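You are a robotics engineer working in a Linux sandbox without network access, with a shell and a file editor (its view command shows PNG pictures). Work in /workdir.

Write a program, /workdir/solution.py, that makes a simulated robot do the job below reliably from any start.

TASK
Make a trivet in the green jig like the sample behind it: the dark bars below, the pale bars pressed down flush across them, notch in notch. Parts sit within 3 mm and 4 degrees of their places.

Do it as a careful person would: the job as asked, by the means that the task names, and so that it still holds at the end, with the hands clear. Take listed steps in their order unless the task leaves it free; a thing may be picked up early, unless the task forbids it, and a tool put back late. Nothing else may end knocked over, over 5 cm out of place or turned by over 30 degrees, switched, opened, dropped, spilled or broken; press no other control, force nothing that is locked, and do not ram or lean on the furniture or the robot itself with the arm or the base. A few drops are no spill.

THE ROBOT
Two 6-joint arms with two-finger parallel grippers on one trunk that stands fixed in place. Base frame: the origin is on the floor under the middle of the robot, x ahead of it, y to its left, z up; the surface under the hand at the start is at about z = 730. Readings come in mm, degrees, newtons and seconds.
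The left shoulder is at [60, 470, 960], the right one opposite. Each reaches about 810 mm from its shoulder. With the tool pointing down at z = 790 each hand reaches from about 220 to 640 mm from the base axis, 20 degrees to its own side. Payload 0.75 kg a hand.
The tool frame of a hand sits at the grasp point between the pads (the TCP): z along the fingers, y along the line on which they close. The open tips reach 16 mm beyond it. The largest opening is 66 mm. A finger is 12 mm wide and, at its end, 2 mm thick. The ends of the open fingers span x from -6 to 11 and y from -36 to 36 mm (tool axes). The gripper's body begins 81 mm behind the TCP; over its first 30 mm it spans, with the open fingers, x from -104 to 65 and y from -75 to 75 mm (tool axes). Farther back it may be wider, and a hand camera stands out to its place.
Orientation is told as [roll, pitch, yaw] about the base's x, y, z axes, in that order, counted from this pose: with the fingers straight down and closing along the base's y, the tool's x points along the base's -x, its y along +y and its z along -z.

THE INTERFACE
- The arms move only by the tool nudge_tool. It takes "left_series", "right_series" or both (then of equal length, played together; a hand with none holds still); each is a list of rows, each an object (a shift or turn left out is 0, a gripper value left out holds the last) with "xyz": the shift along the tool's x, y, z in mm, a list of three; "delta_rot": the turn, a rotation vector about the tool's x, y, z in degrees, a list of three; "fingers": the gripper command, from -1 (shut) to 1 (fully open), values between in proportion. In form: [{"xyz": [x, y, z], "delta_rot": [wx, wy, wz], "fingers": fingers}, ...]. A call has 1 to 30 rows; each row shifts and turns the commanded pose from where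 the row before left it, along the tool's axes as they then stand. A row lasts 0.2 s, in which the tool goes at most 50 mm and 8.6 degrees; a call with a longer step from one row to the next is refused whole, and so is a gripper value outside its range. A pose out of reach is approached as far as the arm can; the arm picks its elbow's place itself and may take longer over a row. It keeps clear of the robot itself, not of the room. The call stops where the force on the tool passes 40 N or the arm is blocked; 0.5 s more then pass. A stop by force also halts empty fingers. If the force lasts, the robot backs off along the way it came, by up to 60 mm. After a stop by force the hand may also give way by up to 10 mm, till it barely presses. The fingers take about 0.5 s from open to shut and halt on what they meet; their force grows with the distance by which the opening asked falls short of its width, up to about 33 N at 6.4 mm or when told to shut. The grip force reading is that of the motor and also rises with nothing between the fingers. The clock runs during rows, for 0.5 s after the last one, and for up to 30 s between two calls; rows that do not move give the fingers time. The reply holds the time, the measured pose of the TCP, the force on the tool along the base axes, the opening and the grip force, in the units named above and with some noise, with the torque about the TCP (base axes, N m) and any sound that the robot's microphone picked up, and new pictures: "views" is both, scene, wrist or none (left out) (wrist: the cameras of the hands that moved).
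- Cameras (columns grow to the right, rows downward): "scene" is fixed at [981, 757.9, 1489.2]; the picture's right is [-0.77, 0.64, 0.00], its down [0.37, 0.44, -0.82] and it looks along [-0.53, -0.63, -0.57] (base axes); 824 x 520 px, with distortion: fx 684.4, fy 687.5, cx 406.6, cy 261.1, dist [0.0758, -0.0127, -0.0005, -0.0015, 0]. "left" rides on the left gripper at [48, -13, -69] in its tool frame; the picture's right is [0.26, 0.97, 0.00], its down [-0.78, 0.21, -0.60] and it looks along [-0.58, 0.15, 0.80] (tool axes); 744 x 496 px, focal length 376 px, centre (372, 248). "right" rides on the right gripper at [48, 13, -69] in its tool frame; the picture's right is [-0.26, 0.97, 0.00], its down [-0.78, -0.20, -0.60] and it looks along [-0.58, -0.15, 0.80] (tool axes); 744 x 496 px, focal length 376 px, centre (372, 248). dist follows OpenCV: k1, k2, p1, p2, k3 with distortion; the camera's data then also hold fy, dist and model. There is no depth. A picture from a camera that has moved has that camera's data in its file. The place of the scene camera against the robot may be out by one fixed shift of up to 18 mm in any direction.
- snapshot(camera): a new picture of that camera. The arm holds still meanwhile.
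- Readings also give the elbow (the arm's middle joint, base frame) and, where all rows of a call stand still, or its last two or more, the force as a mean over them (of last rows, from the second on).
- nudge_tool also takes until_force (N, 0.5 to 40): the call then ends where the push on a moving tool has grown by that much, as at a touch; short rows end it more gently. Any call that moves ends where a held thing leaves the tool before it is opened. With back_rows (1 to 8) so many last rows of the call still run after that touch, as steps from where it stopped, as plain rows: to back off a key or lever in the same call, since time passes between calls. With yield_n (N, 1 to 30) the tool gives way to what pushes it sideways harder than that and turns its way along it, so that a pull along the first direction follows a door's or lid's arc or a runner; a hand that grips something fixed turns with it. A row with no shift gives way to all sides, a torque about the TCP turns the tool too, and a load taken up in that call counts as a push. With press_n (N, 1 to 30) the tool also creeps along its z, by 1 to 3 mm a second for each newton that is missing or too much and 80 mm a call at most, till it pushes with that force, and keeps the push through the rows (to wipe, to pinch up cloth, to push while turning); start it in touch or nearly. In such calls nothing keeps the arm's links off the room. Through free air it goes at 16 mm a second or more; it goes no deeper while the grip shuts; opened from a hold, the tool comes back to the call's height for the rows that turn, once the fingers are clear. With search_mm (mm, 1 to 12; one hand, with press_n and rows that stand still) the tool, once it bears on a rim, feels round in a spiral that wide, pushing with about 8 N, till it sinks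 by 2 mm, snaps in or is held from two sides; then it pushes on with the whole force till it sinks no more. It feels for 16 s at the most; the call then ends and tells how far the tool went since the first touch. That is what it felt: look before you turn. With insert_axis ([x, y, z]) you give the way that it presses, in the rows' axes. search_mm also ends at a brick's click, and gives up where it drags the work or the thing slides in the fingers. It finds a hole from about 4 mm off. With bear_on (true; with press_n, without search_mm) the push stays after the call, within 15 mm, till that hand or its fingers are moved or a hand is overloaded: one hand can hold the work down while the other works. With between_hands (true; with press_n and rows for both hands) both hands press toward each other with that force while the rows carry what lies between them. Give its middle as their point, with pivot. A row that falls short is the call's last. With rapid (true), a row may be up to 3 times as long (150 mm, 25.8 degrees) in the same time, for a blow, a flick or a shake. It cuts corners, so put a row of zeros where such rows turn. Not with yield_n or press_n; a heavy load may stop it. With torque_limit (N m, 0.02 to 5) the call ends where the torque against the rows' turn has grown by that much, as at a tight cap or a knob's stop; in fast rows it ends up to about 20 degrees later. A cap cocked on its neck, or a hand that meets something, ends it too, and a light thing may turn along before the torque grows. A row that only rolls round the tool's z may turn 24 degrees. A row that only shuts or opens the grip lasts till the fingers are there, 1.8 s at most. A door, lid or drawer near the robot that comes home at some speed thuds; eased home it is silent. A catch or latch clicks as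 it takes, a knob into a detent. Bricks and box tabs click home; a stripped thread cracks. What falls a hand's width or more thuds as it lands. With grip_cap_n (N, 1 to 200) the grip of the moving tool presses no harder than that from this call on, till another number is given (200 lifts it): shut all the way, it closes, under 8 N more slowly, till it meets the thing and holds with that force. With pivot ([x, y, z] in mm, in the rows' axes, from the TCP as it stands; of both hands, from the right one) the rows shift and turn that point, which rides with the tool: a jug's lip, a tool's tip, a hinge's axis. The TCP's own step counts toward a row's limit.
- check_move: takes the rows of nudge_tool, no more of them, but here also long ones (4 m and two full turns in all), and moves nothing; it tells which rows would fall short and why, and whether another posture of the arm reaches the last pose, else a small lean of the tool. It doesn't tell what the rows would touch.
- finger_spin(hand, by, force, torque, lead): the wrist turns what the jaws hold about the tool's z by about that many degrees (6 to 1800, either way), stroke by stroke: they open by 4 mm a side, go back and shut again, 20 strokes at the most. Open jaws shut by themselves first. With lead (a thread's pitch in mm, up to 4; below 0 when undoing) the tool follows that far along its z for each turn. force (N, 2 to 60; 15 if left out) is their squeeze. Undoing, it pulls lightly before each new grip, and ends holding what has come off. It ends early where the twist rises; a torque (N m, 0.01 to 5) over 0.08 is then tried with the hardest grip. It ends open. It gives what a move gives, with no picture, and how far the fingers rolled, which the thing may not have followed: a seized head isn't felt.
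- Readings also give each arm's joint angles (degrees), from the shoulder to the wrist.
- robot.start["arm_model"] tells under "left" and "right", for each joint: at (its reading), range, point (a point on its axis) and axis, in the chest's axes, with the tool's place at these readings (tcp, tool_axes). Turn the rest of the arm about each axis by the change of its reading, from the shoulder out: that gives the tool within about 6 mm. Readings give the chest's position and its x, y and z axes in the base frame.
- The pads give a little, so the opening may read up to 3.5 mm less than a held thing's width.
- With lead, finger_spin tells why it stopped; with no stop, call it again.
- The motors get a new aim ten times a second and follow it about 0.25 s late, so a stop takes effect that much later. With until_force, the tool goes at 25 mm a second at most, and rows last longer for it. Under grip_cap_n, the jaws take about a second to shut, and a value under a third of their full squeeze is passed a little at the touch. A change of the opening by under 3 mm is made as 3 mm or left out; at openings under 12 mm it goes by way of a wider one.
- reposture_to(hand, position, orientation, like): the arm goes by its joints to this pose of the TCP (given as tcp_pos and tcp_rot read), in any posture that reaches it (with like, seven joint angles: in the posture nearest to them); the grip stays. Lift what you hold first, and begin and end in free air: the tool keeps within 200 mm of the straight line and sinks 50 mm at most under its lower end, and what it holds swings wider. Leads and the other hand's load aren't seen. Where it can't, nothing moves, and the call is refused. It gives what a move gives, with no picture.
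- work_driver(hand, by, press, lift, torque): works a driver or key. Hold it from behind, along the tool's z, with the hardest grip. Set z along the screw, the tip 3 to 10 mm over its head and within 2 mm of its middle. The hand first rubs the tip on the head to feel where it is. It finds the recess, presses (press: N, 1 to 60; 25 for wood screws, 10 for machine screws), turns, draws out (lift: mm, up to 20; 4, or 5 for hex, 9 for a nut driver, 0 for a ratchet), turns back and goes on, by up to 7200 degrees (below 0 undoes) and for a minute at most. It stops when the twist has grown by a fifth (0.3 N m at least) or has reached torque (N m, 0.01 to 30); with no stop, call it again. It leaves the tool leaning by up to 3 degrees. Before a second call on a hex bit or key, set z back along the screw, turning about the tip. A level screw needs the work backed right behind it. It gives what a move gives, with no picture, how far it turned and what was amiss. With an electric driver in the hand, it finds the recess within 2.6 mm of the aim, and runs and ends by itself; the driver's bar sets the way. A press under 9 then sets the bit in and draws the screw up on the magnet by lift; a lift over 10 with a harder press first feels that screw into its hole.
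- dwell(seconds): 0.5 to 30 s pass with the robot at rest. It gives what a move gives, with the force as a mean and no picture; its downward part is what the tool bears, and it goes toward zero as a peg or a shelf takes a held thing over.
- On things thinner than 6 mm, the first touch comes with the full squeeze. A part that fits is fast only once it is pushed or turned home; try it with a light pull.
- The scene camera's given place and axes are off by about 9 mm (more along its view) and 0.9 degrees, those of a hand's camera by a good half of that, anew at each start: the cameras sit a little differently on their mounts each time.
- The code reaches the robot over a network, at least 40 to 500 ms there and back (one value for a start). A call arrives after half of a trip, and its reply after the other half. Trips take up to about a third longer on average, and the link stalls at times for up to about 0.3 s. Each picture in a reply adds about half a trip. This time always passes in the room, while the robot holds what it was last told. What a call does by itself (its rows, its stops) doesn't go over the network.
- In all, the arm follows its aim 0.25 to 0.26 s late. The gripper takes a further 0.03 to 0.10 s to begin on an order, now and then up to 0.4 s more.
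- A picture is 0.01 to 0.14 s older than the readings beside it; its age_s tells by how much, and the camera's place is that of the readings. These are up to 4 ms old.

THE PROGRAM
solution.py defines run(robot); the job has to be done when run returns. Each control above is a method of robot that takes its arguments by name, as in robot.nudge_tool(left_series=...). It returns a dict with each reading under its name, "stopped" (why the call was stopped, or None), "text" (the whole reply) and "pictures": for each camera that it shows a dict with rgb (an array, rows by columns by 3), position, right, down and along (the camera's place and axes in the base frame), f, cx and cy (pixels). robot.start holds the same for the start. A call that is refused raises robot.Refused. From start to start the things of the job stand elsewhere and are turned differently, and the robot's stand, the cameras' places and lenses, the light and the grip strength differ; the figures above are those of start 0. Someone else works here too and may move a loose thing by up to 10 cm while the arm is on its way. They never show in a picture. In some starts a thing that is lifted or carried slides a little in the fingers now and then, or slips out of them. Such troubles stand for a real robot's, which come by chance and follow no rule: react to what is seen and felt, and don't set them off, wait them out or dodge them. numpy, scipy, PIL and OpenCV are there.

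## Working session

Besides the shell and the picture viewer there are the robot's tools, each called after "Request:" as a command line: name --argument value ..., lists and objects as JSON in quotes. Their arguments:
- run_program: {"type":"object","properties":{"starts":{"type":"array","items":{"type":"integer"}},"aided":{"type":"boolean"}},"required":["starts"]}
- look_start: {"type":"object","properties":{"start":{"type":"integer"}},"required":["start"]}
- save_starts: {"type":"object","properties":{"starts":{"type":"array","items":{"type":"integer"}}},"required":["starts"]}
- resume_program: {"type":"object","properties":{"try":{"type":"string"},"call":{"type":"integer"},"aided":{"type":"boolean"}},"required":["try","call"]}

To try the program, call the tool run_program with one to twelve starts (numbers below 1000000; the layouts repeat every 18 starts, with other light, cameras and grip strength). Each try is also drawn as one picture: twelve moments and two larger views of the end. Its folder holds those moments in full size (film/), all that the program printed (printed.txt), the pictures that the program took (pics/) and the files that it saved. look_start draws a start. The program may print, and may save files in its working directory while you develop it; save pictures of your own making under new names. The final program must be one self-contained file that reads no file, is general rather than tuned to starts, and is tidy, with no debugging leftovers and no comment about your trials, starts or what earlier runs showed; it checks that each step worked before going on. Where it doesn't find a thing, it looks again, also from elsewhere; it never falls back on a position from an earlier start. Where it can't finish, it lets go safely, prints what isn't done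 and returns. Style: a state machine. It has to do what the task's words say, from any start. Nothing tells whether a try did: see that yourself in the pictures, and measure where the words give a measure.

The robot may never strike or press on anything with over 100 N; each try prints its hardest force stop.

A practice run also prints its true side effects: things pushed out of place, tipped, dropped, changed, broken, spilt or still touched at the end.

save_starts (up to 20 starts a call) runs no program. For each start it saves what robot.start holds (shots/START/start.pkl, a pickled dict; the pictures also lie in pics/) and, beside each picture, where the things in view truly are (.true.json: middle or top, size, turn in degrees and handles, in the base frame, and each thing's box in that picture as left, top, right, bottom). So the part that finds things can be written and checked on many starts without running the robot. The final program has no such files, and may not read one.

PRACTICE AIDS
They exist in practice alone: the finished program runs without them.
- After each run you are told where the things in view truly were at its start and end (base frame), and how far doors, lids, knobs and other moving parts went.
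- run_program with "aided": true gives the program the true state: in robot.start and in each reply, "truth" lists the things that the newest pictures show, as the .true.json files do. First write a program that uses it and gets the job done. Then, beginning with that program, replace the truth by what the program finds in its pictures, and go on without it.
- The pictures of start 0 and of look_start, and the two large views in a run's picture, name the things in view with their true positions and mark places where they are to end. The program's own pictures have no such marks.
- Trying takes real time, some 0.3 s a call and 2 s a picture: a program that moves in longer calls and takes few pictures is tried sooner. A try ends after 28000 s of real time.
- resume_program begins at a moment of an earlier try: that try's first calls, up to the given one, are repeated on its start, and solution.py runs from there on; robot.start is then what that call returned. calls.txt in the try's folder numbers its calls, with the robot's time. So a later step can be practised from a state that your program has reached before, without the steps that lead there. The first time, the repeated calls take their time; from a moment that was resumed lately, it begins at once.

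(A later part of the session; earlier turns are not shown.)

```bash
cd /workdir; cat src/d_belief.py src/e_arm.py src/f_world.py
```

```text
# ---------------------------------------------------------------- what is believed

class Belief:
    """One Gaussian over the errors of all uncertain quantities."""

    def __init__(self):
        self.quantities = []
        self.covariance = np.zeros((0, 0))

    def add(self, quantity, deviations):
        first = len(self.covariance)
        quantity.slot = slice(first, first + len(deviations))
        self.quantities.append(quantity)
        self.covariance = np.pad(self.covariance, (0, len(deviations)))
        self.loosen(quantity, deviations)
        return quantity

    def loosen(self, quantity, deviations, keep=1.0):
        """Keeps that share of the quantity's present error and adds doubt: per part, or as rows of directions."""
        rows = np.diag(deviations) if np.ndim(deviations) == 1 else deviations
        self.covariance[quantity.slot] *= keep
        self.covariance[:, quantity.slot] *= keep
        self.covariance[quantity.slot, quantity.slot] += rows.T @ rows

    def correct(self, change):
        for quantity in self.quantities:
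            quantity.correct(change[quantity.slot])

    def saved(self):
        return self.covariance.copy(), [quantity.value.copy() for quantity in self.quantities]

    def restore(self, saved):
        self.covariance = saved[0].copy()
        for quantity, value in zip(self.quantities, saved[1]):
            quantity.value = value.copy()


class Numbers:
    def __init__(self, count):
        self.value = np.zeros(count)

    def correct(self, change):
        self.value = self.value + change


class Body:
    """An uncertain pose, in the base frame or in the tool frame of the arm that carries it."""

    def __init__(self, value, solids=(), arm=None):
        self.value, self.solids, self.arm = value, solids, arm
        self.known = False

    def correct(self, change):
        self.value = nudged(self.value, change)

    @property
    def pose(self):
        return self.arm.tool @ self.value if self.arm else self.value

    def motion(self, point, size):
        """Its twist about `point` per error of the believed quantities."""
        result = self.arm.motion(point, size) if self.arm else np.zeros((6, size))
        axes = self.arm.tool[:3, :3] if self.arm else np.eye(3)
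        result[:, self.slot] += lever(point - self.pose[:3, 3]) @ np.kron(np.eye(2), axes)
        return result


class Bar(Body):
    def __init__(self, material, length):
        super().__init__(np.eye(4), (bar_solid(material, length),))
        self.material, self.length = material, length
        self.ends = np.array([[-length / 2, 0, 0], [length / 2, 0, 0]])
        self.lane, self.jammed = None, False
        self.failed_grips = []
        self.last_place = None
        self.searches = 0
        self.name = "%s %d mm bar" % ("dark" if material == DARK else "pale", length)

    def lose(self):
        """Marks the bar as one to be looked for, first where it last was."""
        self.last_place = np.r_[self.pose[:2, 3], TABLE_Z]
        self.arm, self.lane, self.known, self.searches = None, None, False, 0


# ---------------------------------------------------------------- arms

class Chain:
    """The kinematics of one arm, as its readings count."""

    JOINTS = [0, 1, 3, 4, 5, 6]

    def __init__(self, start, side):
        model, chest = start["arm_model"][side], np.array(start["chest position"]).round()
        self.home = np.array(model["at"])[self.JOINTS] * DEG
        self.limits = np.array(model["range"])[self.JOINTS] * DEG
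        self.points = np.array(model["point"])[self.JOINTS] + chest
        axes = np.array(model["axis"])[self.JOINTS]
        self.axes = axes / np.linalg.norm(axes, axis=1)[:, None]
        self.tool = pose(Rotation.from_matrix(np.array(model["tool_axes"]).T).as_matrix(), model["tcp"] + chest)
        self.shoulder = self.points[1]

    def solve(self, joints):
        """The tool's pose, the Jacobian at the TCP and a point on each joint's axis."""
        rotation, shift, axes, points = np.eye(3), np.zeros(3), [], []
        for axis, point, angle in zip(self.axes, self.points, joints - self.home):
            axes.append(rotation @ axis)
            points.append(rotation @ point + shift)
            rotation = rotation @ turn(axis * angle)
            shift = points[-1] - rotation @ point
        tool, axes, points = pose(rotation, shift) @ self.tool, np.array(axes), np.array(points)
        return tool, np.vstack([np.cross(axes, tool[:3, 3] - points).T, axes.T]), points

    def forward(self, joints):
        return self.solve(joints)[0]

    def guess(self, tool):
        """Joint angles near those of the elbow-up posture for this pose; None beyond the arm's length."""
        upper, fore = (np.linalg.norm(self.points[b] - self.points[a]) for a, b in ((1, 2), (2, 4)))

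        def angles(wrist):
            x, y, z = wrist - self.shoulder
            span = np.linalg.norm([x, y, z])
            bend = np.arccos(np.clip((span ** 2 - upper ** 2 - fore ** 2) / (2 * upper * fore), -1, 1))
            return np.array([np.arctan2(y, x) * self.axes[0, 2], np.arccos(z / span) - bend / 2, bend])

        wrist = tool[:3, 3] - np.linalg.norm(self.tool[:3, 3] - self.points[4]) * tool[:3, 2]
        if np.linalg.norm(wrist - self.shoulder) > upper + fore - 1:
            return None
        joints = np.r_[self.home[:3] + angles(wrist) - angles(self.points[4]), 0, np.pi / 2, 0]
        joints[4] = np.pi - joints[1] - joints[2]
        level = self.forward(joints)
        x, y, _ = level[:3, :3].T @ tool[:3, 0]
        joints[5] = np.arctan2(y, x) * np.sign(self.axes[5] @ self.tool[:3, 2])
        return joints

    def backward(self, tool, joints=None):
        """Joint angles for this pose, or None."""
        joints = self.guess(tool) if joints is None else joints
        for _ in range(0 if joints is None else 25):
            now, jacobian, _ = self.solve(joints)
            step = np.linalg.lstsq(jacobian, twist_between(now, tool), rcond=None)[0]
            largest = np.abs(step).max()
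            joints = joints + step / max(1.0, largest / 0.3)
            if largest < 1e-5:
                joints[5] = (joints[5] + np.pi) % (2 * np.pi) - np.pi
                return joints
        return None

    def slack(self, joints):
        """The least angle left to a joint's end, a stretched elbow or a straight wrist."""
        if joints is None:
            return -np.inf
        return min((joints - self.limits[:, 0]).min(), (self.limits[:, 1] - joints).min(),
                   (joints[2] - 20 * DEG) / 2, joints[4] - 12 * DEG)


class Stopped(Exception):
    """A move ended early."""


class Arm:
    """One arm: where its tool truly is, and moves that allow for its soft, sticking joints."""

    WOBBLE = spread(1.1, 0.2)
    FRICTION = np.array([0.13, 1.1, 0.25, 0.15, 0.15, 0.15]) * DEG
    WRIST = np.arange(6) >= 3
    STIFFNESS = np.array([43, 265, 227, 10, 37, 10]) * 1000.0

    def __init__(self, world, side):
        start, belief = world.robot.start, world.belief
        self.world, self.side = world, side
        self.chain = Chain(start, side)
        self.offsets = belief.add(Numbers(6), np.array([1.3, 1.3, 1.3, 3, 3, 3]) * DEG)
        self.sag = belief.add(Numbers(6), np.array([0, 0.5, 0.7, 0.7, 0.7, 0]) * DEG)
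        self.wobble = belief.add(Numbers(6), self.WOBBLE)
        self.joints = self.chain.home
        self.read(start)
        mount = inverse(self.chain.forward(self.joints)) @ told_pose(start["pictures"][side])
        self.camera = belief.add(Body(mount, arm=self), spread(4.5, 0.4))
        self.aim, self.view = self.joints.copy(), None
        self.droop = np.array([0, 0.7, 0, 0, 0.2, 0]) * DEG
        self.outward = 1 if side == "left" else -1

    def read(self, reply):
        before = self.joints
        told = pose(Rotation.from_euler("xyz", reply[self.side + "_tcp_rot"], degrees=True).as_matrix()
                    @ np.diag([-1.0, 1.0, -1.0]), reply[self.side + "_tcp_pos"])
        coarse = np.array(reply[self.side + "_joint angles"])[Chain.JOINTS] * DEG
        tool, jacobian, _ = self.chain.solve(coarse)
        noise = spread(0.12, 0.07)
        system = np.vstack([jacobian / noise[:, None], np.eye(6) / (0.035 * DEG)])
        step = np.linalg.lstsq(system, np.r_[twist_between(tool, told) / noise, np.zeros(6)], rcond=None)[0]
        self.joints = coarse + np.clip(step, -0.1 * DEG, 0.1 * DEG)
        self.opening = reply[self.side + "_grip_width"]
        keep = 0.97 * np.exp(-np.linalg.norm(self.joints - before) / (30 * DEG))
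        self.wobble.value = self.wobble.value * keep
        self.world.belief.loosen(self.wobble, self.WOBBLE * np.sqrt(1 - keep ** 2), keep)

    # Where the tool is.

    def load(self, joints):
        """Each joint's lever to the hand's weight, as a share of half a metre."""
        tool, jacobian, _ = self.chain.solve(joints)
        return -(lever(-110 * tool[:3, 2]) @ jacobian)[2] / 500

    def bent(self, joints):
        return self.offsets.value + self.sag.value * self.load(joints)

    def tool_at(self, joints):
        tool = self.chain.forward(joints + self.bent(joints))
        return nudged(raised(tool, self.world.stand.value[0]), self.wobble.value)

    @property
    def tool(self):
        return self.tool_at(self.joints)

    def joints_for(self, tool):
        """The readings at which the tool truly has this pose, or None."""
        joints = self.chain.backward(raised(nudged(tool, -self.wobble.value), -self.world.stand.value[0]))
        return None if joints is None else joints - self.bent(joints - self.offsets.value)

    def motion(self, point, size):
        """The tool's twist about `point` per error of the believed quantities."""
        tool, jacobian, _ = self.chain.solve(self.joints + self.offsets.value)
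        result = np.zeros((6, size))
        result[:, self.offsets.slot] = jacobian
        result[:, self.sag.slot] = jacobian * self.load(self.joints)
        result[:, self.wobble.slot] = np.eye(6)
        result[2, self.world.stand.slot] = 1
        return lever(point - tool[:3, 3]) @ result

    def extremes(self):
        """The corners of the hand and the ends of what it holds, in the tool frame."""
        return np.vstack([HAND_CORNERS] + [carry(bar.value, bar.ends) for bar in self.world.bars if bar.arm is self])

    def fingers(self, part):
        return [(FINGER_SOLIDS[sign][part], self.tool @ pose(place=(0, sign * self.opening / 2, 0)))
                for sign in (-1, 1)]

    def bulk(self):
        """Rough shapes of the palm and the links, which hide things from other cameras."""
        points = self.chain.solve(self.joints + self.offsets.value)[2]
        shapes = [(PALM_SOLID, self.tool)]
        for a, b in ((points[1], points[2]), (points[2], points[4])):
            rotation = Rotation.align_vectors([b - a], [[0, 0, 1]])[0].as_matrix()
            shapes.append((LINK_SOLID, pose(rotation, a)))
        return shapes

    # Moves.

    def send(self, path, opening=None, rest=1, look=False):
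        """Commands the joint angles in `path`, a row each, and rests; with `look` it then takes a picture."""
        rows, last = [], self.chain.forward(self.aim)
        for joints in path:
            tool = self.chain.forward(joints)
            step = inverse(last) @ tool
            rows.append({"xyz": step[:3, 3].tolist(), "delta_rot": (turn_vector(step[:3, :3]) / DEG).tolist()})
            last = tool
        rows += [{"xyz": [0, 0, 0]} for _ in range(rest)]
        if opening is not None:
            rows[0]["fingers"] = float(2 * opening / FULL_OPENING - 1)
        for first in range(0, len(rows), 30):
            options = {"views": "wrist"} if look and first + 30 >= len(rows) else {}
            options[self.side + "_series"] = rows[first:first + 30]
            try:
                reply = self.world.robot.nudge_tool(**options)
            except self.world.robot.Refused as refusal:
                raise Stopped(refusal)
            self.world.read(reply)
            if reply["stopped"] or "out of reach" in reply["text"]:
                self.aim = self.joints.copy()
                raise Stopped(reply["stopped"] or "out of reach")
            self.aim = [self.aim, *path[:first + 30]][-1]
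        if look:
            self.view = self.world.view(self.side, reply)

    def path_to(self, aim, pace):
        """Rows from the present aim to a new one that neither dip below the two nor cut into the chest."""
        aim = np.clip(aim, self.chain.limits[:, 0] + 0.3 * DEG, self.chain.limits[:, 1] - 0.3 * DEG)
        aim[2] = max(aim[2], 16 * DEG)
        points = self.extremes()
        first, last = (carry(self.chain.forward(joints), points) for joints in (self.aim, aim))
        room = min(chest_room(first), chest_room(last), 25)
        rates = np.array([self.chain.solve(self.aim + share * (aim - self.aim))[1] @ (aim - self.aim)
                          for share in np.linspace(0, 1, 5)])
        count = int(max(np.linalg.norm(rates[:, :3], axis=1).max() / pace,
                        np.linalg.norm(rates[:, 3:], axis=1).max() / (7 * DEG), 0.01) + 0.999)
        path = []
        for share in np.arange(1, count + 1) / count:
            joints = self.aim + share * (aim - self.aim)
            tool, jacobian, _ = self.chain.solve(joints)
            passing = carry(tool, points)
            dip = max((1 - share) * first[:, 2].min() + share * last[:, 2].min() - passing[:, 2].min(), 0)
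            inside = max(room - chest_room(passing + [0, 0, dip]), 0)
            joints[1] += (dip + inside) / jacobian[2, 1]
            path.append(joints)
        return path

    def drive(self, joints, still=False, pace=34, learn=True, **options):
        """One move to these readings. Joints marked `still` keep their present aim."""
        start = self.joints
        aim = np.where(still, self.aim, joints - self.droop + np.sign(joints - start) * self.FRICTION)
        self.send(self.path_to(aim, pace), **options)
        if learn:
            slid = np.abs(self.joints - start) > 0.12 * DEG
            self.droop += np.where(still, 0, np.where(slid, 0.85, 0.5 * ~self.WRIST)) * (self.joints - joints)

    def reading_for(self, tool):
        joints = self.joints_for(tool)
        if joints is None:
            raise Stopped("out of reach")
        return joints

    def move(self, tool, **options):
        self.drive(self.reading_for(tool), **options)

    def reaching(self, joints, point, place, free):
        """Changes the `free` joints so that as many coordinates of the tool's `point` are those of `place`."""
        joints, count = joints.copy(), len(free)
        for _ in range(4):
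            tool = self.tool_at(joints)
            jacobian = lever(tool[:3, :3] @ point) @ self.chain.solve(joints)[1]
            joints[free] += np.linalg.solve(jacobian[:count, free], (place - carry(tool, point))[:count])
        return joints

    def hover(self, goal, point, height, **options):
        """Brings `point` of the tool to `height` over where it is at `goal`, with the wrist set for the goal."""
        joints = self.reading_for(goal)
        still = self.WRIST & (np.abs(joints - self.joints) < 0.3 * DEG)
        joints = np.where(still, self.joints, joints)
        self.drive(self.reaching(joints, point, carry(raised(goal, height), point), [0, 1, 2]), still, **options)

    def creep(self, point, place, **options):
        """A fine move of `point` by the big joints. The shoulder sticks, so it is spared small steps."""
        joints = self.reaching(self.joints, point, place, [0, 1, 2])
        if -DEG < joints[1] - self.joints[1] < 0.2 * DEG:
            joints = self.reaching(self.joints, point, place, [0, 2])
        self.drive(joints, np.abs(joints - self.joints) < 0.025 * DEG, pace=10, **options)

    def push(self, joints, point, force):
        """Aims so far beyond these readings that `point` bears down with this force."""
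        tool, jacobian, _ = self.chain.solve(joints + self.offsets.value)
        jacobian = lever(tool[:3, :3] @ point) @ jacobian
        bend = -force * jacobian[2] / self.STIFFNESS
        aim = joints - self.droop + bend + np.clip(bend, -self.FRICTION, self.FRICTION)
        self.send(self.path_to(aim, 8))

    def grip(self, opening):
        self.send([], opening=opening, rest=2)


def chest_room(points):
    """How far the nearest of these points is from the slab that carries the arms."""
    return np.maximum(points[:, 0] - CHEST_FRONT, points[:, 2] - CHEST_TOP).min()


# ---------------------------------------------------------------- the world as seen

class World:
    """The arms, cameras, jig and bars, kept up to date by matching their outlines to pictures."""

    def __init__(self, robot):
        self.robot = robot
        self.belief = Belief()
        self.stand = self.belief.add(Numbers(1), [5.0])
        self.arms = {side: Arm(self, side) for side in SIDES}
        self.cameras = {side: arm.camera for side, arm in self.arms.items()}
        self.cameras["scene"] = self.belief.add(Body(told_pose(robot.start["pictures"]["scene"])), spread(16, 0.8))
        self.tints = {camera: [] for camera in self.cameras}
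        self.jig = self.belief.add(Body(np.eye(4), (plate_solid(), holders_solid())), np.zeros(6))
        self.sample = self.belief.add(Body(np.eye(4), (SAMPLE_SOLID,)), np.zeros(6))
        self.sample_strength = 0.0
        self.table_points = block(*np.outer(PLATE_HALF, [-1, 1]), [0])
        self.bars = [self.belief.add(Bar(material, length), np.zeros(6))
                     for material in (DARK, PALE) for length in LANE_LENGTHS]

    def read(self, reply):
        for arm in self.arms.values():
            arm.read(reply)

    def view(self, camera, reply):
        """A camera's picture in a reply, freed of the colour cast that its first views of the table showed."""
        picture, tints = reply["pictures"][camera], self.tints[camera]
        view = View(camera, picture)
        if len(tints) < 5:
            tints += table_tints(view, told_pose(picture))
        if tints:
            tint = np.median(tints, 0)
            view.rgb = np.minimum(view.rgb * np.exp(tint.max() - tint), 255, dtype=np.float32)
        return view

    def overview(self):
        return self.view("scene", self.robot.snapshot(camera="scene"))

    def put(self, body, frame, deviations, arm=None):
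        """Forgets where a body was and takes it to be about at `frame`."""
        body.value, body.arm, body.known = frame, arm, True
        self.belief.loosen(body, deviations, keep=0.0)

    def robot_parts(self, view):
        parts = []
        for side, arm in self.arms.items():
            parts += [(solid, frame, arm if side == view.camera else None) for solid, frame in arm.fingers(0)]
            parts += [(solid, frame, None) for solid, frame in arm.fingers(1) + arm.bulk() * (side != view.camera)]
        return parts

    def pin(self, view):
        """Notes where the camera and the arms are, so that the picture still serves after they have moved."""
        view.pinned = self.eye(view), [(solid, frame, None) for solid, frame, _ in self.robot_parts(view)]

    def eye(self, view):
        return view.pinned[0] if view.pinned else self.cameras[view.camera].pose

    def things(self, view):
        """Everything known as (solid, pose in the camera), and what carries each of them."""
        listed = [(solid, body.pose, body) for body in [self.jig, self.sample] + self.bars if body.known
                  for solid in body.solids]
        listed += view.pinned[1] if view.pinned else self.robot_parts(view)
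        eye = inverse(self.eye(view))
        return [(solid, eye @ frame) for solid, frame, _ in listed], [owner for _, _, owner in listed]

    def outline(self, view, owners=None, materials=None, spacing=5.0):
        """The expected outline of these owners, each point's owner and its pixels per believed error."""
        things, carriers = self.things(view)
        chosen = [number for number, carrier in enumerate(carriers)
                  if carrier is not None and (owners is None or carrier in owners)
                  and (materials is None or things[number][0].material in materials)]
        outline = Outline(view, things, chosen or [0], spacing)
        frame, size = self.eye(view), len(self.belief.covariance)
        own = 0 if view.pinned else self.cameras[view.camera].motion(frame[:3, 3], size)
        local = outline.sensitivity(frame)
        jacobian = np.zeros((len(local), size))
        for number in np.unique(outline.owner):
            rows = outline.owner == number
            jacobian[rows] = local[rows] @ (carriers[number].motion(frame[:3, 3], size) - own)
        return outline, np.array(carriers, object)[outline.owner], jacobian

    def absorb(self, views, owners=None, materials=None, widest=30):
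        """Corrects the belief by these pictures, with an edge search that narrows from pass to pass."""
        prior = self.belief.covariance
        unit = np.eye(len(prior))
        total, doubt, limit = np.zeros(len(prior)), prior, widest
        for _ in range(9):
            parts = []
            for view in views:
                outline, _, jacobian = self.outline(view, owners, materials)
                reach = np.clip(3 * np.sqrt(np.abs((jacobian @ doubt * jacobian).sum(1))), 3, max(limit, 3))
                offset, quality = outline.seek(reach)
                parts.append((jacobian, reach, offset, quality * outline.sharp))
            jacobian, reach, offset, quality = (np.concatenate(part) for part in zip(*parts))
            if not quality.any():
                return
            change = np.zeros(len(prior))
            for tightness in 0.75 ** np.arange(6):
                scale = np.maximum(0.6, reach / 3 * tightness)
                weight = quality / (1 + ((offset - jacobian @ change) / scale) ** 2) / (2 * scale) ** 2
                information = jacobian.T @ (jacobian * weight[:, None])
                posterior = np.linalg.solve(unit + prior @ information, prior)
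                change = posterior @ (jacobian.T @ (weight * (offset + jacobian @ total))) - total
            self.belief.correct(change)
            total += change
            if reach.max() <= 3 and np.abs(jacobian @ change).max() < 0.7:
                break
            limit = 0.65 * reach.max()
        self.belief.covariance = (posterior + posterior.T) / 2

    def agreement(self, views, *bodies):
        """The share of these bodies' expected outline that meets an edge in these pictures."""
        met, expected = 0.0, 5.0
        for view in views:
            outline, owners, _ = self.outline(view, bodies, spacing=2.5)
            offset, quality = outline.seek(np.maximum(outline.tolerance, 3))
            weight = np.where(outline.sharp, 1.0, 0.3) * np.array([owner in bodies for owner in owners], bool)
            met += weight @ ((quality > 0) & (np.abs(offset) < outline.tolerance))
            expected += weight.sum()
        return met / expected

    def register(self, view):
        """Takes in a picture from an arm that may be well off, starting with the plate, as nothing else is like it.

        Till the outlines meet, the arm's errors are doubted more and more."""
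        before, fits = self.belief.saved(), []
        for doubt in (0, 0.5, 1.5):
            self.belief.loosen(self.arms[view.camera].offsets, np.full(6, doubt * DEG))
            self.absorb([view], [self.jig], [GREEN], 100)
            self.absorb([view], None, None, 40)
            fits.append((self.agreement([view], self.jig, *self.bars) - 0.05 * doubt, self.belief.saved()))
            self.belief.restore(before)
            if fits[-1][0] > 0.75:
                break
        self.belief.restore(max(fits, key=lambda fit: fit[0])[1])

    def refit(self, views, bar, guesses, needed, enough, margin=0.0):
        """Fits the bar from each (pose, added doubt) till one agrees well enough; keeps the best, if good as needed.

        With a margin, a later guess has to be better by that much, and the other things in view are fitted too."""
        before, best, fitted = self.belief.saved(), 0.0, None
        for frame, deviations in guesses:
            bar.value = frame
            self.belief.loosen(bar, deviations)
            self.absorb(views, None if margin else [bar])
            agreement = self.agreement(views, bar)
            if agreement > best + margin:
                best, fitted = agreement, self.belief.saved()
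            self.belief.restore(before)
            if best > enough:
                break
        if best <= needed:
            return 0.0
        self.belief.restore(fitted)
        return best

    def follow(self, view, bar, widths):
        """Takes in a picture of a bar that may have shifted, allowing it each of these widths of doubt in turn."""
        return self.refit([view], bar, [(bar.value, deviations) for deviations in widths], 0.4, 0.85, 0.08)
```

```bash
cd /workdir; cat src/g_search.py src/h_plans.py
```

```text
# ---------------------------------------------------------------- finding things

class Plan:
    """A picture laid onto the table, as cells seen from above."""

    CELL = 2.0
    XS, YS = np.arange(100, 940, CELL), np.arange(-620, 620, CELL)

    def __init__(self, world, view):
        self.view, self.eye = view, inverse(world.eye(view))
        self.things = world.things(view)[0]

    def spots(self, height, stride=1):
        cells = np.stack(np.broadcast_arrays(self.XS[::stride, None], self.YS[::stride], TABLE_Z + height), -1)
        points = carry(self.eye, cells)
        return points[..., :2] / np.maximum(points[..., 2:], 1.0)

    def share(self, material, height):
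        spots = self.spots(height)
        return likeness(self.view.colours(spots))[..., material] * self.view.shows(spots)

    def expected(self, height):
        """The material that each cell would show if there were only the known things."""
        spots = self.spots(height, 2)
        shown = self.view.shows(spots)
        materials = np.full(shown.shape, HIDDEN)
        materials[shown] = cast_rays(spots[shown], self.things)[0]
        return np.kron(materials, np.ones((2, 2), int))

    def place(self, row, column):
        return np.array([self.XS[0], self.YS[0]]) + self.CELL * np.array([row, column])

    def rectangles(self, maps, scorer, step):
        """Turns the maps through half a turn and lists (score, place, yaw, kind) at the scores' peaks."""
        rows, columns = np.nonzero(cv2.blur(maps[0], (5, 5)) > 0.4)
        found = []
        for yaw in np.arange(0, np.pi, step) if len(rows) else ():
            axes = turn([0, 0, yaw])[:2, :2]
            turned = np.c_[rows, columns] @ axes
            low, high = turned.min(0) - 20, turned.max(0) + 20
            back = np.c_[axes, axes @ low][::-1][:, [1, 0, 2]]
            size = tuple(int(n) for n in (high - low)[::-1])
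            warped = [cv2.warpAffine(m, back, size, flags=cv2.INTER_LINEAR | cv2.WARP_INVERSE_MAP) for m in maps]
            for kind, score in scorer(*warped):
                for row, column in np.argwhere((score > 0.3) & (score == cv2.dilate(score, np.ones((7, 7))))):
                    found.append((score[row, column], self.place(*axes @ (low + [row, column])), yaw, kind))
        return sorted(found, key=lambda item: -item[0])

    def mean_over(self, cells, length, width, along=0.0, across=0.0):
        size = [int(extent / self.CELL / 2) * 2 + 1 for extent in (width, length)]
        mean = cv2.blur(cells, size, borderType=cv2.BORDER_CONSTANT)
        return np.roll(mean, (-round(along / self.CELL), -round(across / self.CELL)), (0, 1))

    def plates(self):
        def scorer(green):
            inner = self.mean_over(green, *2 * PLATE_HALF)
            yield None, inner - 2 * np.maximum(1.6 * self.mean_over(green, *2.53 * PLATE_HALF) - inner, 0)

        return self.rectangles([self.share(GREEN, PLATE_HEIGHT - 3).astype(np.float32)], scorer, 3 * DEG)

    def bars(self, material, lengths, floor=0.0):
        """Strips of the material as long as a bar, with both ends in view; above the table they may cross others."""
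        expected = self.expected(floor + 9)
        ground = np.isin(expected, (TABLE, GREEN, WHITE, DARK, PALE) if floor else (TABLE, GREEN, WHITE))
        seen, unexplained = (cv2.erode(cells.astype(np.float32), np.ones((3, 3)))
                             for cells in (ground, ground & (expected != material)))
        share = sum(self.share(material, floor + height) for height in (3, 9, 15)).astype(np.float32) / 3

        def scorer(fresh, wood, seen):
            for length in lengths:
                core = self.mean_over(wood, length - 6, 10)
                core -= 2 * np.maximum(0.4 - self.mean_over(fresh, length - 6, 10), 0)
                tips = np.minimum(*(self.mean_over(wood, 14, 10, sign * (length / 2 - 9)) for sign in (-1, 1)))
                ends = np.maximum(*(self.mean_over(1 - seen + fresh, 10, 10, sign * (length / 2 + 9))
                                    for sign in (-1, 1)))
                flanks = sum(self.mean_over(fresh, length, 6, 0, sign * 15) for sign in (-1, 1)) / 2
                yield length, core + 0.3 * (tips - 1) - 0.3 * ends - 0.5 * flanks

        return self.rectangles([share * unexplained, share * seen, seen], scorer, 2.5 * DEG)

    def lattice(self):
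        """The place where dark and pale wood are most mixed, and how strongly."""
        dark, pale = (self.share(material, BAR_HEIGHT - 3) for material in (DARK, PALE))
        dark, pale = (self.mean_over(a * (1 - b), 40, 40) for a, b in ((dark, pale), (pale, dark)))
        mixed = self.mean_over(self.mean_over(np.sqrt(np.abs(dark * pale)), 150, 150), 80, 80)
        return self.place(*np.unravel_index(mixed.argmax(), mixed.shape)), mixed.max()


def find_jig(world, view):
    """Fits the jig to the likeliest green rectangle, both ways round, and keeps the better fit."""
    belief, fits = world.belief, []
    before = belief.saved()
    for _, place, yaw, _ in Plan(world, view).plates()[:1]:
        for angle in (yaw, yaw + np.pi / 2):
            frame = flat_pose(*place, TABLE_Z + PLATE_HEIGHT, (angle + np.pi / 2) % np.pi - np.pi / 2)
            world.put(world.jig, frame, spread([60, 60, 0], [0, 0, 4]))
            world.absorb([view], [world.jig], [GREEN], 30)
            world.absorb([view], [world.jig])
            fits.append((world.agreement([view], world.jig), belief.saved()))
            belief.restore(before)
    agreement, fitted = max(fits, key=lambda fit: fit[0], default=(0, before))
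    world.jig.known = agreement > 0.55
    belief.restore(fitted if world.jig.known else before)
    return world.jig.known


def find_sample(world, view):
    """Places the sample trivet, whose bars are not to be taken for loose ones."""
    place, strength = Plan(world, view).lattice()
    if strength > max(0.15, world.sample_strength):
        world.sample_strength = strength
        world.put(world.sample, flat_pose(*place, TABLE_Z), np.zeros(6))


def wood_at_ends(world, view, bar):
    """How much of a bar's wood shows just inside and just beyond each of its ends; NaN where that is hidden.

    Pale wood may be washed out by glare, which so counts neither for it nor against it."""
    things = world.things(view)[0]
    frame = inverse(world.eye(view)) @ bar.pose
    shares = np.full((2, 2), np.nan)
    for end, beyond in itertools.product((0, 1), (0, 1)):
        offsets = np.arange(4, 20, 2.5) if beyond else -np.arange(2, 12, 1.5)
        points = carry(frame, block((2 * end - 1) * (bar.length / 2 + offsets), (-3, 3), (-6, -2)))
        spots = points[:, :2] / np.maximum(points[:, 2:], 1.0)
        expected = cast_rays(spots, things)[0]
        seen = ~np.isin(expected, (bar.material, BLACK, HIDDEN)) if beyond else expected == bar.material
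        spots = spots[seen & view.shows(spots)]
        if len(spots) > 5:
            colours = view.colours(spots[None])
            glare = (0.6 if beyond else 0.4) * (bar.material == PALE) * bleached(colours)
            shares[beyond, end] = np.maximum(likeness(colours)[..., bar.material], glare).mean()
    return shares


def find_bars(world, view):
    """Looks in the picture for the bars not seen yet, which lie on the table the right way up.

    A bar that is now seen to run on beyond its end was a longer one, and is forgotten."""
    for bar in world.bars:
        if bar.known and bar.lane is None and bar.length < max(LANE_LENGTHS):
            bar.known = not (wood_at_ends(world, view, bar)[1] > 0.7).any()
    for material in (DARK, PALE):
        missing = [bar for bar in world.bars if bar.material == material and not bar.known and bar.last_place is None]
        tried = []
        strips = Plan(world, view).bars(material, {bar.length for bar in missing}) if missing else []
        for score, place, yaw, length in sorted(strips, key=lambda strip: -strip[0] - strip[3] / 1000):
            bar = next((bar for bar in missing if bar.length == length and not bar.known), None)
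            taken = any((np.abs(carry(inverse(other.pose), [*place, 0])[:2]) < [other.length / 2, 12]).all()
                        for other in missing if other.known)
            if bar is None or taken or len(tried) > 20 or any(
                    np.linalg.norm(place - other) < 9 and kind == length for other, kind in tried):
                continue
            tried.append((place, length))
            before = world.belief.saved()
            world.put(bar, flat_pose(*place, TABLE_Z + BAR_HEIGHT / 2, yaw), spread([60, 60, 0], [0, 0, 10]))
            bar.known = not (wood_at_ends(world, view, bar)[1] > 0.85).any()
            if bar.known:
                distance = np.linalg.norm(world.eye(view)[:3, 3] - bar.pose[:3, 3])
                world.absorb([view], [bar], None, 14 * view.focal / distance)
                inside, beyond = wood_at_ends(world, view, bar)
                bar.known = world.agreement([view], bar) > 0.65 and (inside > 0.45).all() and (beyond < 0.4).all()
            if bar.known:
                world.table_points += list(carry(inverse(world.jig.pose) @ bar.pose, bar.ends))
            else:
                world.belief.restore(before)


def ends_fit(world, view, bar):
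    """Whether the picture allows that the bar ends where it is believed to."""
    inside, beyond = wood_at_ends(world, view, bar)
    return not ((inside < 0.25).any() or (beyond > 0.7).any())


def looks_the_same(world, view, earlier, bar):
    """Whether a held bar shows its notches just where an earlier picture by the same hand did."""
    line = block(np.arange(-bar.length / 2, bar.length / 2, 0.2), (-3, 0, 3), [4])
    points = carry(inverse(world.eye(view)) @ bar.pose, line)
    spots = points[:, :2] / np.maximum(points[:, 2:], 1.0)
    shown = view.shows(spots) & (cast_rays(spots, world.things(view)[0])[0] == bar.material)
    shown = shown.reshape(-1, 3).all(1)
    light = np.array([np.log(picture.colours(spots.reshape(-1, 3, 2)).sum(2) + 30).mean(1)
                      for picture in (view, earlier)])
    steps = np.abs(light[:, 4:] - light[:, :-4])[:, shown[4:] & shown[:-4]]
    return steps.size > 200 and steps.max(1).min() > 0.1 and np.corrcoef(steps)[0, 1] > 0.7


def stray_strips(world, view):
    """(bar, pose) for the likeliest place of each missing bar, be it on the table, the jig or other bars."""
    plan, found = Plan(world, view), []
    for bar in (bar for bar in world.bars if not bar.known):
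        options = [(0.5, None)]
        for floor in (0, PLATE_HEIGHT, PLATE_HEIGHT + BAR_HEIGHT):
            for score, place, yaw, _ in plan.bars(bar.material, [bar.length], floor)[:20]:
                frame = flat_pose(*place, TABLE_Z + floor + BAR_HEIGHT / 2, yaw)
                line = carry(frame, np.linspace(*bar.ends, 30)) - [0, 0, BAR_HEIGHT / 2]
                if floor == 0 or distances(line, boxes(world)).min() < 8:
                    options.append((score, frame))
        found.append((bar, max(options, key=lambda option: option[0])[1]))
    return [(bar, frame) for bar, frame in found if frame is not None]


def fit_stray(world, views, bar, frame):
    """Fits a bar that lies anyhow near `frame` to pinned pictures, first its line, then its roll; tells how well."""
    ray = frame[:3, 3] - world.eye(views[0])[:3, 3]
    guesses = [nudged(frame, np.r_[ray * height / ray[2], 0, 0, 0]) @ pose(turn([0, pitch * DEG, 0])) @ rolled(roll)
               for height in (0, 9, -9) for pitch in (0, 8, -8) for roll in (0, np.pi / 2)]
    rolling = np.r_[0, 0, 0, 12 * DEG * frame[:3, 0]][None]
    world.put(bar, frame, spread(4, 4))
    if not world.refit(views, bar, [(guess, rolling) for guess in guesses], 0.3, 0.7):
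        return 0.0
    level = bar.value @ rolled(-np.arctan2(bar.value[2, 1], bar.value[2, 2]))
    world.put(bar, level, spread(2, 1.5))
    guesses = [(level @ rolled(roll * DEG), rolling) for roll in range(0, 360, 30)]
    agreement = world.refit(views, bar, guesses, 0.3, 0.92)
    return agreement * (sum(ends_fit(world, view, bar) for view in views) > len(views) / 2)


# ---------------------------------------------------------------- choosing poses

Stance = namedtuple("Stance", "cost turn")
Transfer = namedtuple("Transfer", "cost arm bar grip pick place lane spot")
Meeting = namedtuple("Meeting", "cost tool face grip")
Gaze = namedtuple("Gaze", "row tilt")

STEEP, OBLIQUE = Gaze(-0.15, 20 * DEG), Gaze(-0.36, -15 * DEG)
LIFT = 60.0
GRASP_ROOM = 13.0
TILTS = np.array([0, 14, -14, 24, -24, 32, -32, 39]) * DEG
PICK_ROLLS = [(roll * DEG, (roll / 10) ** 2) for roll in (0, 8, -8, 15, -15, 21, -21, 27, -27)]
PLACE_ROLLS = [(roll * DEG, abs(roll) / 2 + 3 * (roll != 0)) for roll in (0, 4, -4, 8, -8, 12, -12, 16, -16)]
LEVEL = [(0.0, 0.0)]
RELAY_COST = 4.0
FINGER_POINTS = np.array([corner + share * (upper - corner) for corner, upper in zip(FINGER[:4], FINGER[4:])
                          for share in (0, 0.08, 0.16, 0.3, 0.5)])
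HAND_BOXES = [(pose(place=middle), np.array(half)) for middle, half in (
    ((14, 0, -111), (44, 76, 30)), ((-67, 0, -125), (37, 24, 28)), ((3, 0, -57), (30, 52, 24)),
    ((48, 0, -69), (22, 35, 21)), ((0, 0, -9), (15, 32, 25)))]
HAND_POINTS = np.vstack([carry(frame, half * block(*[np.linspace(-1, 1, 5)] * 3)) for frame, half in HAND_BOXES])


def hand_axes(yaw, tilt):
    """Fingers down and closing across `yaw`, then swung toward the camera's side by `tilt`."""
    return turn([0, 0, yaw]) @ turn([0, tilt, 0]) @ np.diag([-1.0, 1.0, -1.0])


def vantage(arm, target, heading, distance, gaze):
    """(cost, readings) for a clear view of `target` by the hand's camera, facing as near `heading` as it can."""
    ray = arm.camera.value[:3, :3] @ [0, gaze.row, 1]
    options = []
    for yaw, less in itertools.product(np.arange(0, 360, 20) * DEG, (0, 15 * DEG, 30 * DEG)):
        axes = hand_axes(yaw, gaze.tilt - less * np.sign(gaze.tilt))
        eye = target - distance * axes @ ray / np.linalg.norm(ray)
        tool = pose(axes, eye - axes @ arm.camera.value[:3, 3])
        joints = arm.joints_for(tool)
        if arm.chain.slack(joints) > 6 * DEG and chest_room(carry(tool, HAND_CORNERS)) > 40:
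            options.append((1 - np.cos(yaw - heading) + abs(less - 5 * DEG), joints))
    return min(options, key=lambda option: option[0], default=(np.inf, None))


def seat(world, material, lane):
    """The pose of a bar in its place in the jig."""
    shift = (lane - 2) * PITCH
    if material == DARK:
        return world.jig.pose @ flat_pose(0, shift, BAR_HEIGHT / 2)
    return world.jig.pose @ flat_pose(shift, 0, BAR_HEIGHT / 2, np.pi / 2)


def free_lanes(world, bar):
    return [lane for lane, length in enumerate(LANE_LENGTHS) if length == bar.length
            and not any(other.material == bar.material and other.lane == lane for other in world.bars)]


def is_covered(world, bar):
    """Whether a pale bar in the jig holds this one down. The short bars do not cross one another."""
    return bar.material == DARK and any(other.material == PALE and other.lane is not None
                                        and max(bar.length, other.length) > min(LANE_LENGTHS) for other in world.bars)


def misfit(world, bar, lane):
    """How far the worse end of a bar lies beside its place in the jig, and how far above it."""
    ends = carry(inverse(seat(world, bar.material, lane)) @ bar.pose, bar.ends)
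    ends = ends[np.argsort(ends[:, 0])] - bar.ends
    return np.abs(ends[:, :2]).max(), ends[:, 2].max()


def grips(bar, face):
    """(cost, tool in the face's frame) for each way to hold the bar between two notches, cheapest first."""
    outer = min(1.5 * PITCH, bar.length / 2 - 8)
    options = []
    for tilt, (offset, cost) in itertools.product(TILTS, ((-PITCH / 2, 0), (PITCH / 2, 0.3), (-outer, 1.5),
                                                          (outer, 1.8))):
        clear_of_holders = abs(offset) < bar.length / 2 - 20
        depth = 11.0 if bar.material == DARK and is_upright(face) and clear_of_holders else 8.0
        axes = hand_axes(0, tilt)
        corners = FINGER @ axes.T
        corners[:, 2] -= corners[:, 2].min() + depth
        tips, roots = corners[:4], corners[4:]
        at_top = tips + (roots - tips) * np.clip(tips[:, 2:] / (tips[:, 2:] - roots[:, 2:]), 0, 1)
        extent = np.r_[tips[:, 0], at_top[:, 0]]
        place = corners[0] - axes @ FINGER[0] + [offset - (extent.min() + extent.max()) / 2, 0, section(face)[1] / 2]
        options.append((cost + (tilt / ((22 if tilt > 0 else 17) * DEG)) ** 2, pose(axes, place)))
    return sorted(options, key=lambda option: option[0])


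def swung(held, angle):
    """A pose in the tool frame after it has pivoted between the pads."""
    pad = pose(place=FINGERTIP - [0, 0, 5])
    return pad @ pose(turn([0, angle, 0])) @ inverse(pad) @ held


def slide(held):
    """Rows of doubt about a pose in the tool frame that may have pivoted and sunk between the pads."""
    return np.vstack([twist_between(held, swung(held, 5 * DEG)), np.diag(spread([1.2, 0.1, 2.5], [0.5, 0.5, 0.3]))])


def pitch_in_hand(face):
    """The angle by which a face frame, given in the tool frame, is off square to the fingers."""
    return np.arctan2(-face[0, 2], -face[2, 2])


def boxes(world, skip=None):
    """(pose, half sizes) of the things on the table."""
    listed = [(raised(world.jig.pose, -PLATE_HEIGHT / 2), np.r_[PLATE_HALF, PLATE_HEIGHT / 2])]
    listed += [(world.jig.pose @ flat_pose(sign * (length / 2 - 1), (lane - 2) * PITCH, 0),
                np.array([6.6, 11.5, HOLDER_HEIGHT])) for lane, length in enumerate(LANE_LENGTHS) for sign in (-1, 1)]
    listed += [(bar.pose, np.array([bar.length, BAR_WIDTH, BAR_HEIGHT]) / 2)
               for bar in world.bars if bar.known and bar.arm is None and bar is not skip]
    if world.sample.known:
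        listed += [(world.sample.pose @ flat_pose(0, 0, 0, yaw), np.array([125, 85, BAR_HEIGHT]))
                   for yaw in (0, np.pi / 2)]
    return listed


def distances(points, things):
    """Distance from each point to the nearest box."""
    frames, halves = (np.array(part) for part in zip(*things))
    local = (points.reshape(-1, 3) - frames[:, None, :3, 3]) @ frames[:, :3, :3]
    return np.linalg.norm(np.maximum(np.abs(local) - halves[:, None], 0), axis=-1).min(0).reshape(points.shape[:-1])


def finger_room(tool, opening, things):
    points = np.vstack([(FINGER_POINTS + [0, opening / 2, 0]) * [1, sign, 1] for sign in (-1, 1)])
    return distances(carry(tool, points), things).min()


def strain(arm, tool, things):
    """A price for how near the arm comes to its limits at this pose and above it; infinite beyond them."""
    joints = arm.joints_for(tool)
    slack = arm.chain.slack(joints)
    if slack < DEG:
        return np.inf
    slack = min(slack, arm.chain.slack(arm.joints_for(raised(tool, LIFT))))
    hand = carry(tool, HAND_CORNERS)
    room = min(chest_room(hand), chest_room(carry(arm.chain.forward(joints), HAND_CORNERS)))
    if slack < DEG or room < 6 or hand[:-1, 2].min() < TABLE_Z + 14 or distances(hand[:-1], things).min() < 8:
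        return np.inf
    return max(5 - slack / DEG, 0) * 0.7 + max(14 - room, 0) * 0.3 + 0.05 * abs(joints[5])


def stance(arm, frame, grip, rolls, things, opening=None, limit=np.inf):
    """The cheapest turn of a face frame at which the arm can take this grip on it, or None."""
    best = None
    for (roll, cost), flip in itertools.product(rolls, (0, np.pi)):
        if cost >= limit:
            break
        turned = flat_pose(0, 0, 0, flip) @ rolled(roll)
        tool = frame @ turned @ grip
        cost += strain(arm, tool, things)
        if cost < limit and opening:
            cost += 3 * max(4 - finger_room(tool, opening, things), 0)
        elif cost < limit and finger_room(raised(tool, 2), BAR_WIDTH + 4, things) == 0:
            cost += 4
        if cost < limit:
            best, limit = Stance(cost, turned), cost
    return best


def transfer(world, arm, bar, source, lane=None, spot=None, limit=np.inf):
    """The cheapest way for one arm to take a bar from `source` to a lane, to a spot or just up; or None."""
    things, best = boxes(world, bar), None
    target, rolls = (spot, LEVEL) if lane is None else (seat(world, bar.material, lane), PLACE_ROLLS)
    opening = section(source)[0] + GRASP_ROOM
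    for cost, grip in grips(bar, source):
        cost += 2 * sum(side == arm.side and np.allclose(grip, failed) for side, failed in bar.failed_grips)
        if target is None:
            in_the_way_of_a_second_hand = max(carry(grip, [20, 0, -100])[0] + 65, 0)
            place = Stance(in_the_way_of_a_second_hand / 10, None)
        else:
            place = stance(arm, target, grip, rolls, things, limit=limit - cost)
        pick = place and stance(arm, face_frame(source), grip, PICK_ROLLS, things, opening, limit - cost - place.cost)
        if pick:
            limit = cost + place.cost + pick.cost
            best = Transfer(limit, arm, bar, grip, pick.turn, place.turn, lane, spot)
    return best


def free_spots(world, bar, arms, height=BAR_HEIGHT):
    """Face frames on bare table for this bar, those that these arms reach best first."""
    hull = ConvexHull(carry(world.jig.pose, world.table_points)[:, :2]).equations
    places = np.stack(np.meshgrid(np.arange(240, 620, 12), np.arange(-336, 337, 12)), -1).reshape(-1, 1, 2)
    shoulders = np.array([arm.chain.shoulder[:2] for arm in arms])
    stretch = np.linalg.norm(places - shoulders, axis=2).max(1)
    things, spots = boxes(world, bar), []
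    for yaw in np.arange(0, np.pi, 15 * DEG):
        line = places + np.outer(np.linspace(-0.5, 0.5, 21) * bar.length, [np.cos(yaw), np.sin(yaw)])
        inside = -(line @ hull[:, :2].T + hull[:, 2]).max((1, 2))
        room = distances(np.concatenate([line, np.full((*line.shape[:2], 1), TABLE_Z + 9)], -1), things).min(1)
        cost = np.maximum(stretch, 540) + 4 * np.maximum(42 - room, 0) + 2 * np.maximum(290 - places[:, 0, 0], 0)
        spots += [(cost[i] + 2 * max(10 - inside[i], 0), places[i, 0], yaw)
                  for i in np.flatnonzero((inside > -10) & (room > 27))]
    chosen = []
    for _, place, yaw in sorted(spots, key=lambda spot: spot[0]):
        if all(np.linalg.norm(place - other) > 30 or abs(np.sin(yaw - angle)) > 0.4 for other, angle in chosen):
            chosen.append((place, yaw))
            yield flat_pose(*place, TABLE_Z + height / 2, yaw)


def relay(world, bar, lane, limit):
    """The cheapest way to lay a bar where the other arm can take it on to its lane, or None."""
    best = None
    for spot in itertools.islice(free_spots(world, bar, world.arms.values()), 14):
        for giver, taker in itertools.permutations(world.arms.values()):
            first = transfer(world, giver, bar, bar.pose, spot=spot, limit=limit - RELAY_COST)
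            second = first and transfer(world, taker, bar, spot, lane, limit=limit - RELAY_COST - first.cost)
            if second:
                limit = RELAY_COST + first.cost + second.cost
                best = first._replace(cost=limit)
    return best


def next_transfer(world, material):
    """The cheapest move that brings a loose bar of this material to, or toward, a free lane; or None.

    Bars that lie the wrong way up or on top of something go first."""
    def cost_of(plan):
        return plan.cost if plan else np.inf

    loose = [bar for bar in world.bars if bar.known and bar.lane is None]
    fallen = [bar for bar in loose if not is_upright(bar.pose) or bar.pose[2, 3] > TABLE_Z + BAR_HEIGHT / 2 + 2]
    best = None
    for bars in (fallen, loose):
        pairs = [(bar, lane) for bar in bars if bar.material == material and is_upright(bar.pose)
                 for lane in free_lanes(world, bar)]
        for (bar, lane), arm in itertools.product(pairs, world.arms.values()):
            best = transfer(world, arm, bar, bar.pose, lane, limit=cost_of(best)) or best
        for bar, lane in pairs:
            if cost_of(best) > RELAY_COST + 1:
                best = relay(world, bar, lane, cost_of(best)) or best
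        for bar, arm in itertools.product(() if best else fallen, world.arms.values()):
            best = transfer(world, arm, bar, bar.pose, limit=cost_of(best)) or best
        if best:
            return best
    return None


def resting_place(world, bar, face, planned):
    """(pose of the bar, pose of the tool) for laying a held bar on the table, at the planned spot if possible.

    Where the bar hangs too steeply for the hand to level it, the table is left to do the rest."""
    arm, things, held = bar.arm, boxes(world), bar.value @ face
    spots = [] if planned is None else [planned]
    spots += itertools.islice(free_spots(world, bar, [arm], section(face)[1]), 60)
    pitch, best, limit = pitch_in_hand(held), None, np.inf
    for share, (rank, spot) in itertools.product((0, 0.3, 0.6, 1), enumerate(spots)):
        cost = 0.04 * rank + share * abs(pitch) / (5 * DEG) + 8 * (spot is not planned)
        grip = inverse(swung(held, -share * pitch))
        place = stance(arm, spot, grip, LEVEL, things, section(face)[0] + GRASP_ROOM, limit - cost)
        if place:
            best, limit = (spot @ place.turn @ inverse(face), spot @ place.turn @ grip), cost + place.cost
    return best or straight_down(bar, things)


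def straight_down(bar, things):
    """(pose of the bar, pose of the tool) where a held bar, lowered as it hangs, first meets something."""
    points = np.vstack([carry(bar.pose, np.linspace(*bar.ends, 20)), carry(bar.arm.tool, HAND_CORNERS)])
    drop = 0.0
    while min(distances(points - [0, 0, drop], things).min(), points[:, 2].min() - drop - TABLE_Z) > BAR_HEIGHT / 2:
        drop += 1.0
    return raised(bar.pose, -drop), raised(bar.arm.tool, -drop)


def meeting(world, bar, face, taker):
    """The cheapest way to pass a held bar to the other hand a quarter turn nearer to upright, or None."""
    giver, things, best = bar.arm, boxes(world), None
    for quarter, flip in itertools.product((np.pi / 2, -np.pi / 2), (0, np.pi)):
        new_face = face @ rolled(quarter) @ flat_pose(0, 0, 0, flip)
        for price, grip in grips(bar, new_face) if new_face[2, 2] > face[2, 2] + 0.5 else ():
            apart = bar.value @ new_face @ grip
            room = min(distances(carry(frame, HAND_POINTS), HAND_BOXES).min() for frame in (apart, inverse(apart)))
            price += 0.3 * max(35 - room, 0)
            for x, yaw in itertools.product((380, 440), np.arange(0, 360, 30) * DEG):
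                tool = flat_pose(x, 0, TABLE_Z + 160, yaw) @ rolled(-quarter / 2) @ inverse(bar.value @ face)
                leaning = min(-arm.outward * frame[1, 2] for arm, frame in ((giver, tool), (taker, tool @ apart)))
                cost = price + 1 - leaning
                if room > 12 and leaning > 0.4 and (best is None or cost < best.cost):
                    cost += strain(giver, tool, things) + strain(taker, tool @ apart, things)
                    cost += strain(taker, backed(tool @ apart, 80), things)
                    if cost < (best.cost if best else np.inf):
                        best = Meeting(cost, tool, new_face, grip)
    return best


def pressing_pose(world, place, first):
    """(arm, tool, point of its shut fingertips) for pressing on a place with the least lean, or None."""
    things, options = boxes(world), []
    tips = np.vstack([FINGER[:4], FINGER[:4] * [1, -1, 1]])
    for arm, lean in itertools.product(world.arms.values(), np.array([0, 10, 18, 25, 31, 37, 43]) * DEG):
        outward = np.arctan2(*(place - arm.chain.shoulder)[1::-1])
        for yaw, price in ((yaw_of(-arm.tool), 0.0), (outward, 0.5)):
            axes = hand_axes(outward, -lean) @ turn([0, 0, outward - yaw])
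            heights = tips @ axes[2]
            point = tips[heights < heights.min() + 0.5].mean(0)
            tool = pose(axes, place - axes @ point)
            cost = price + (lean / (20 * DEG)) ** 2 + 2.5 * (arm is not first) + strain(arm, tool, things)
            options.append((cost, (arm, tool, point)))
    cost, best = min(options, key=lambda option: option[0])
    return best if np.isfinite(cost) else None
```

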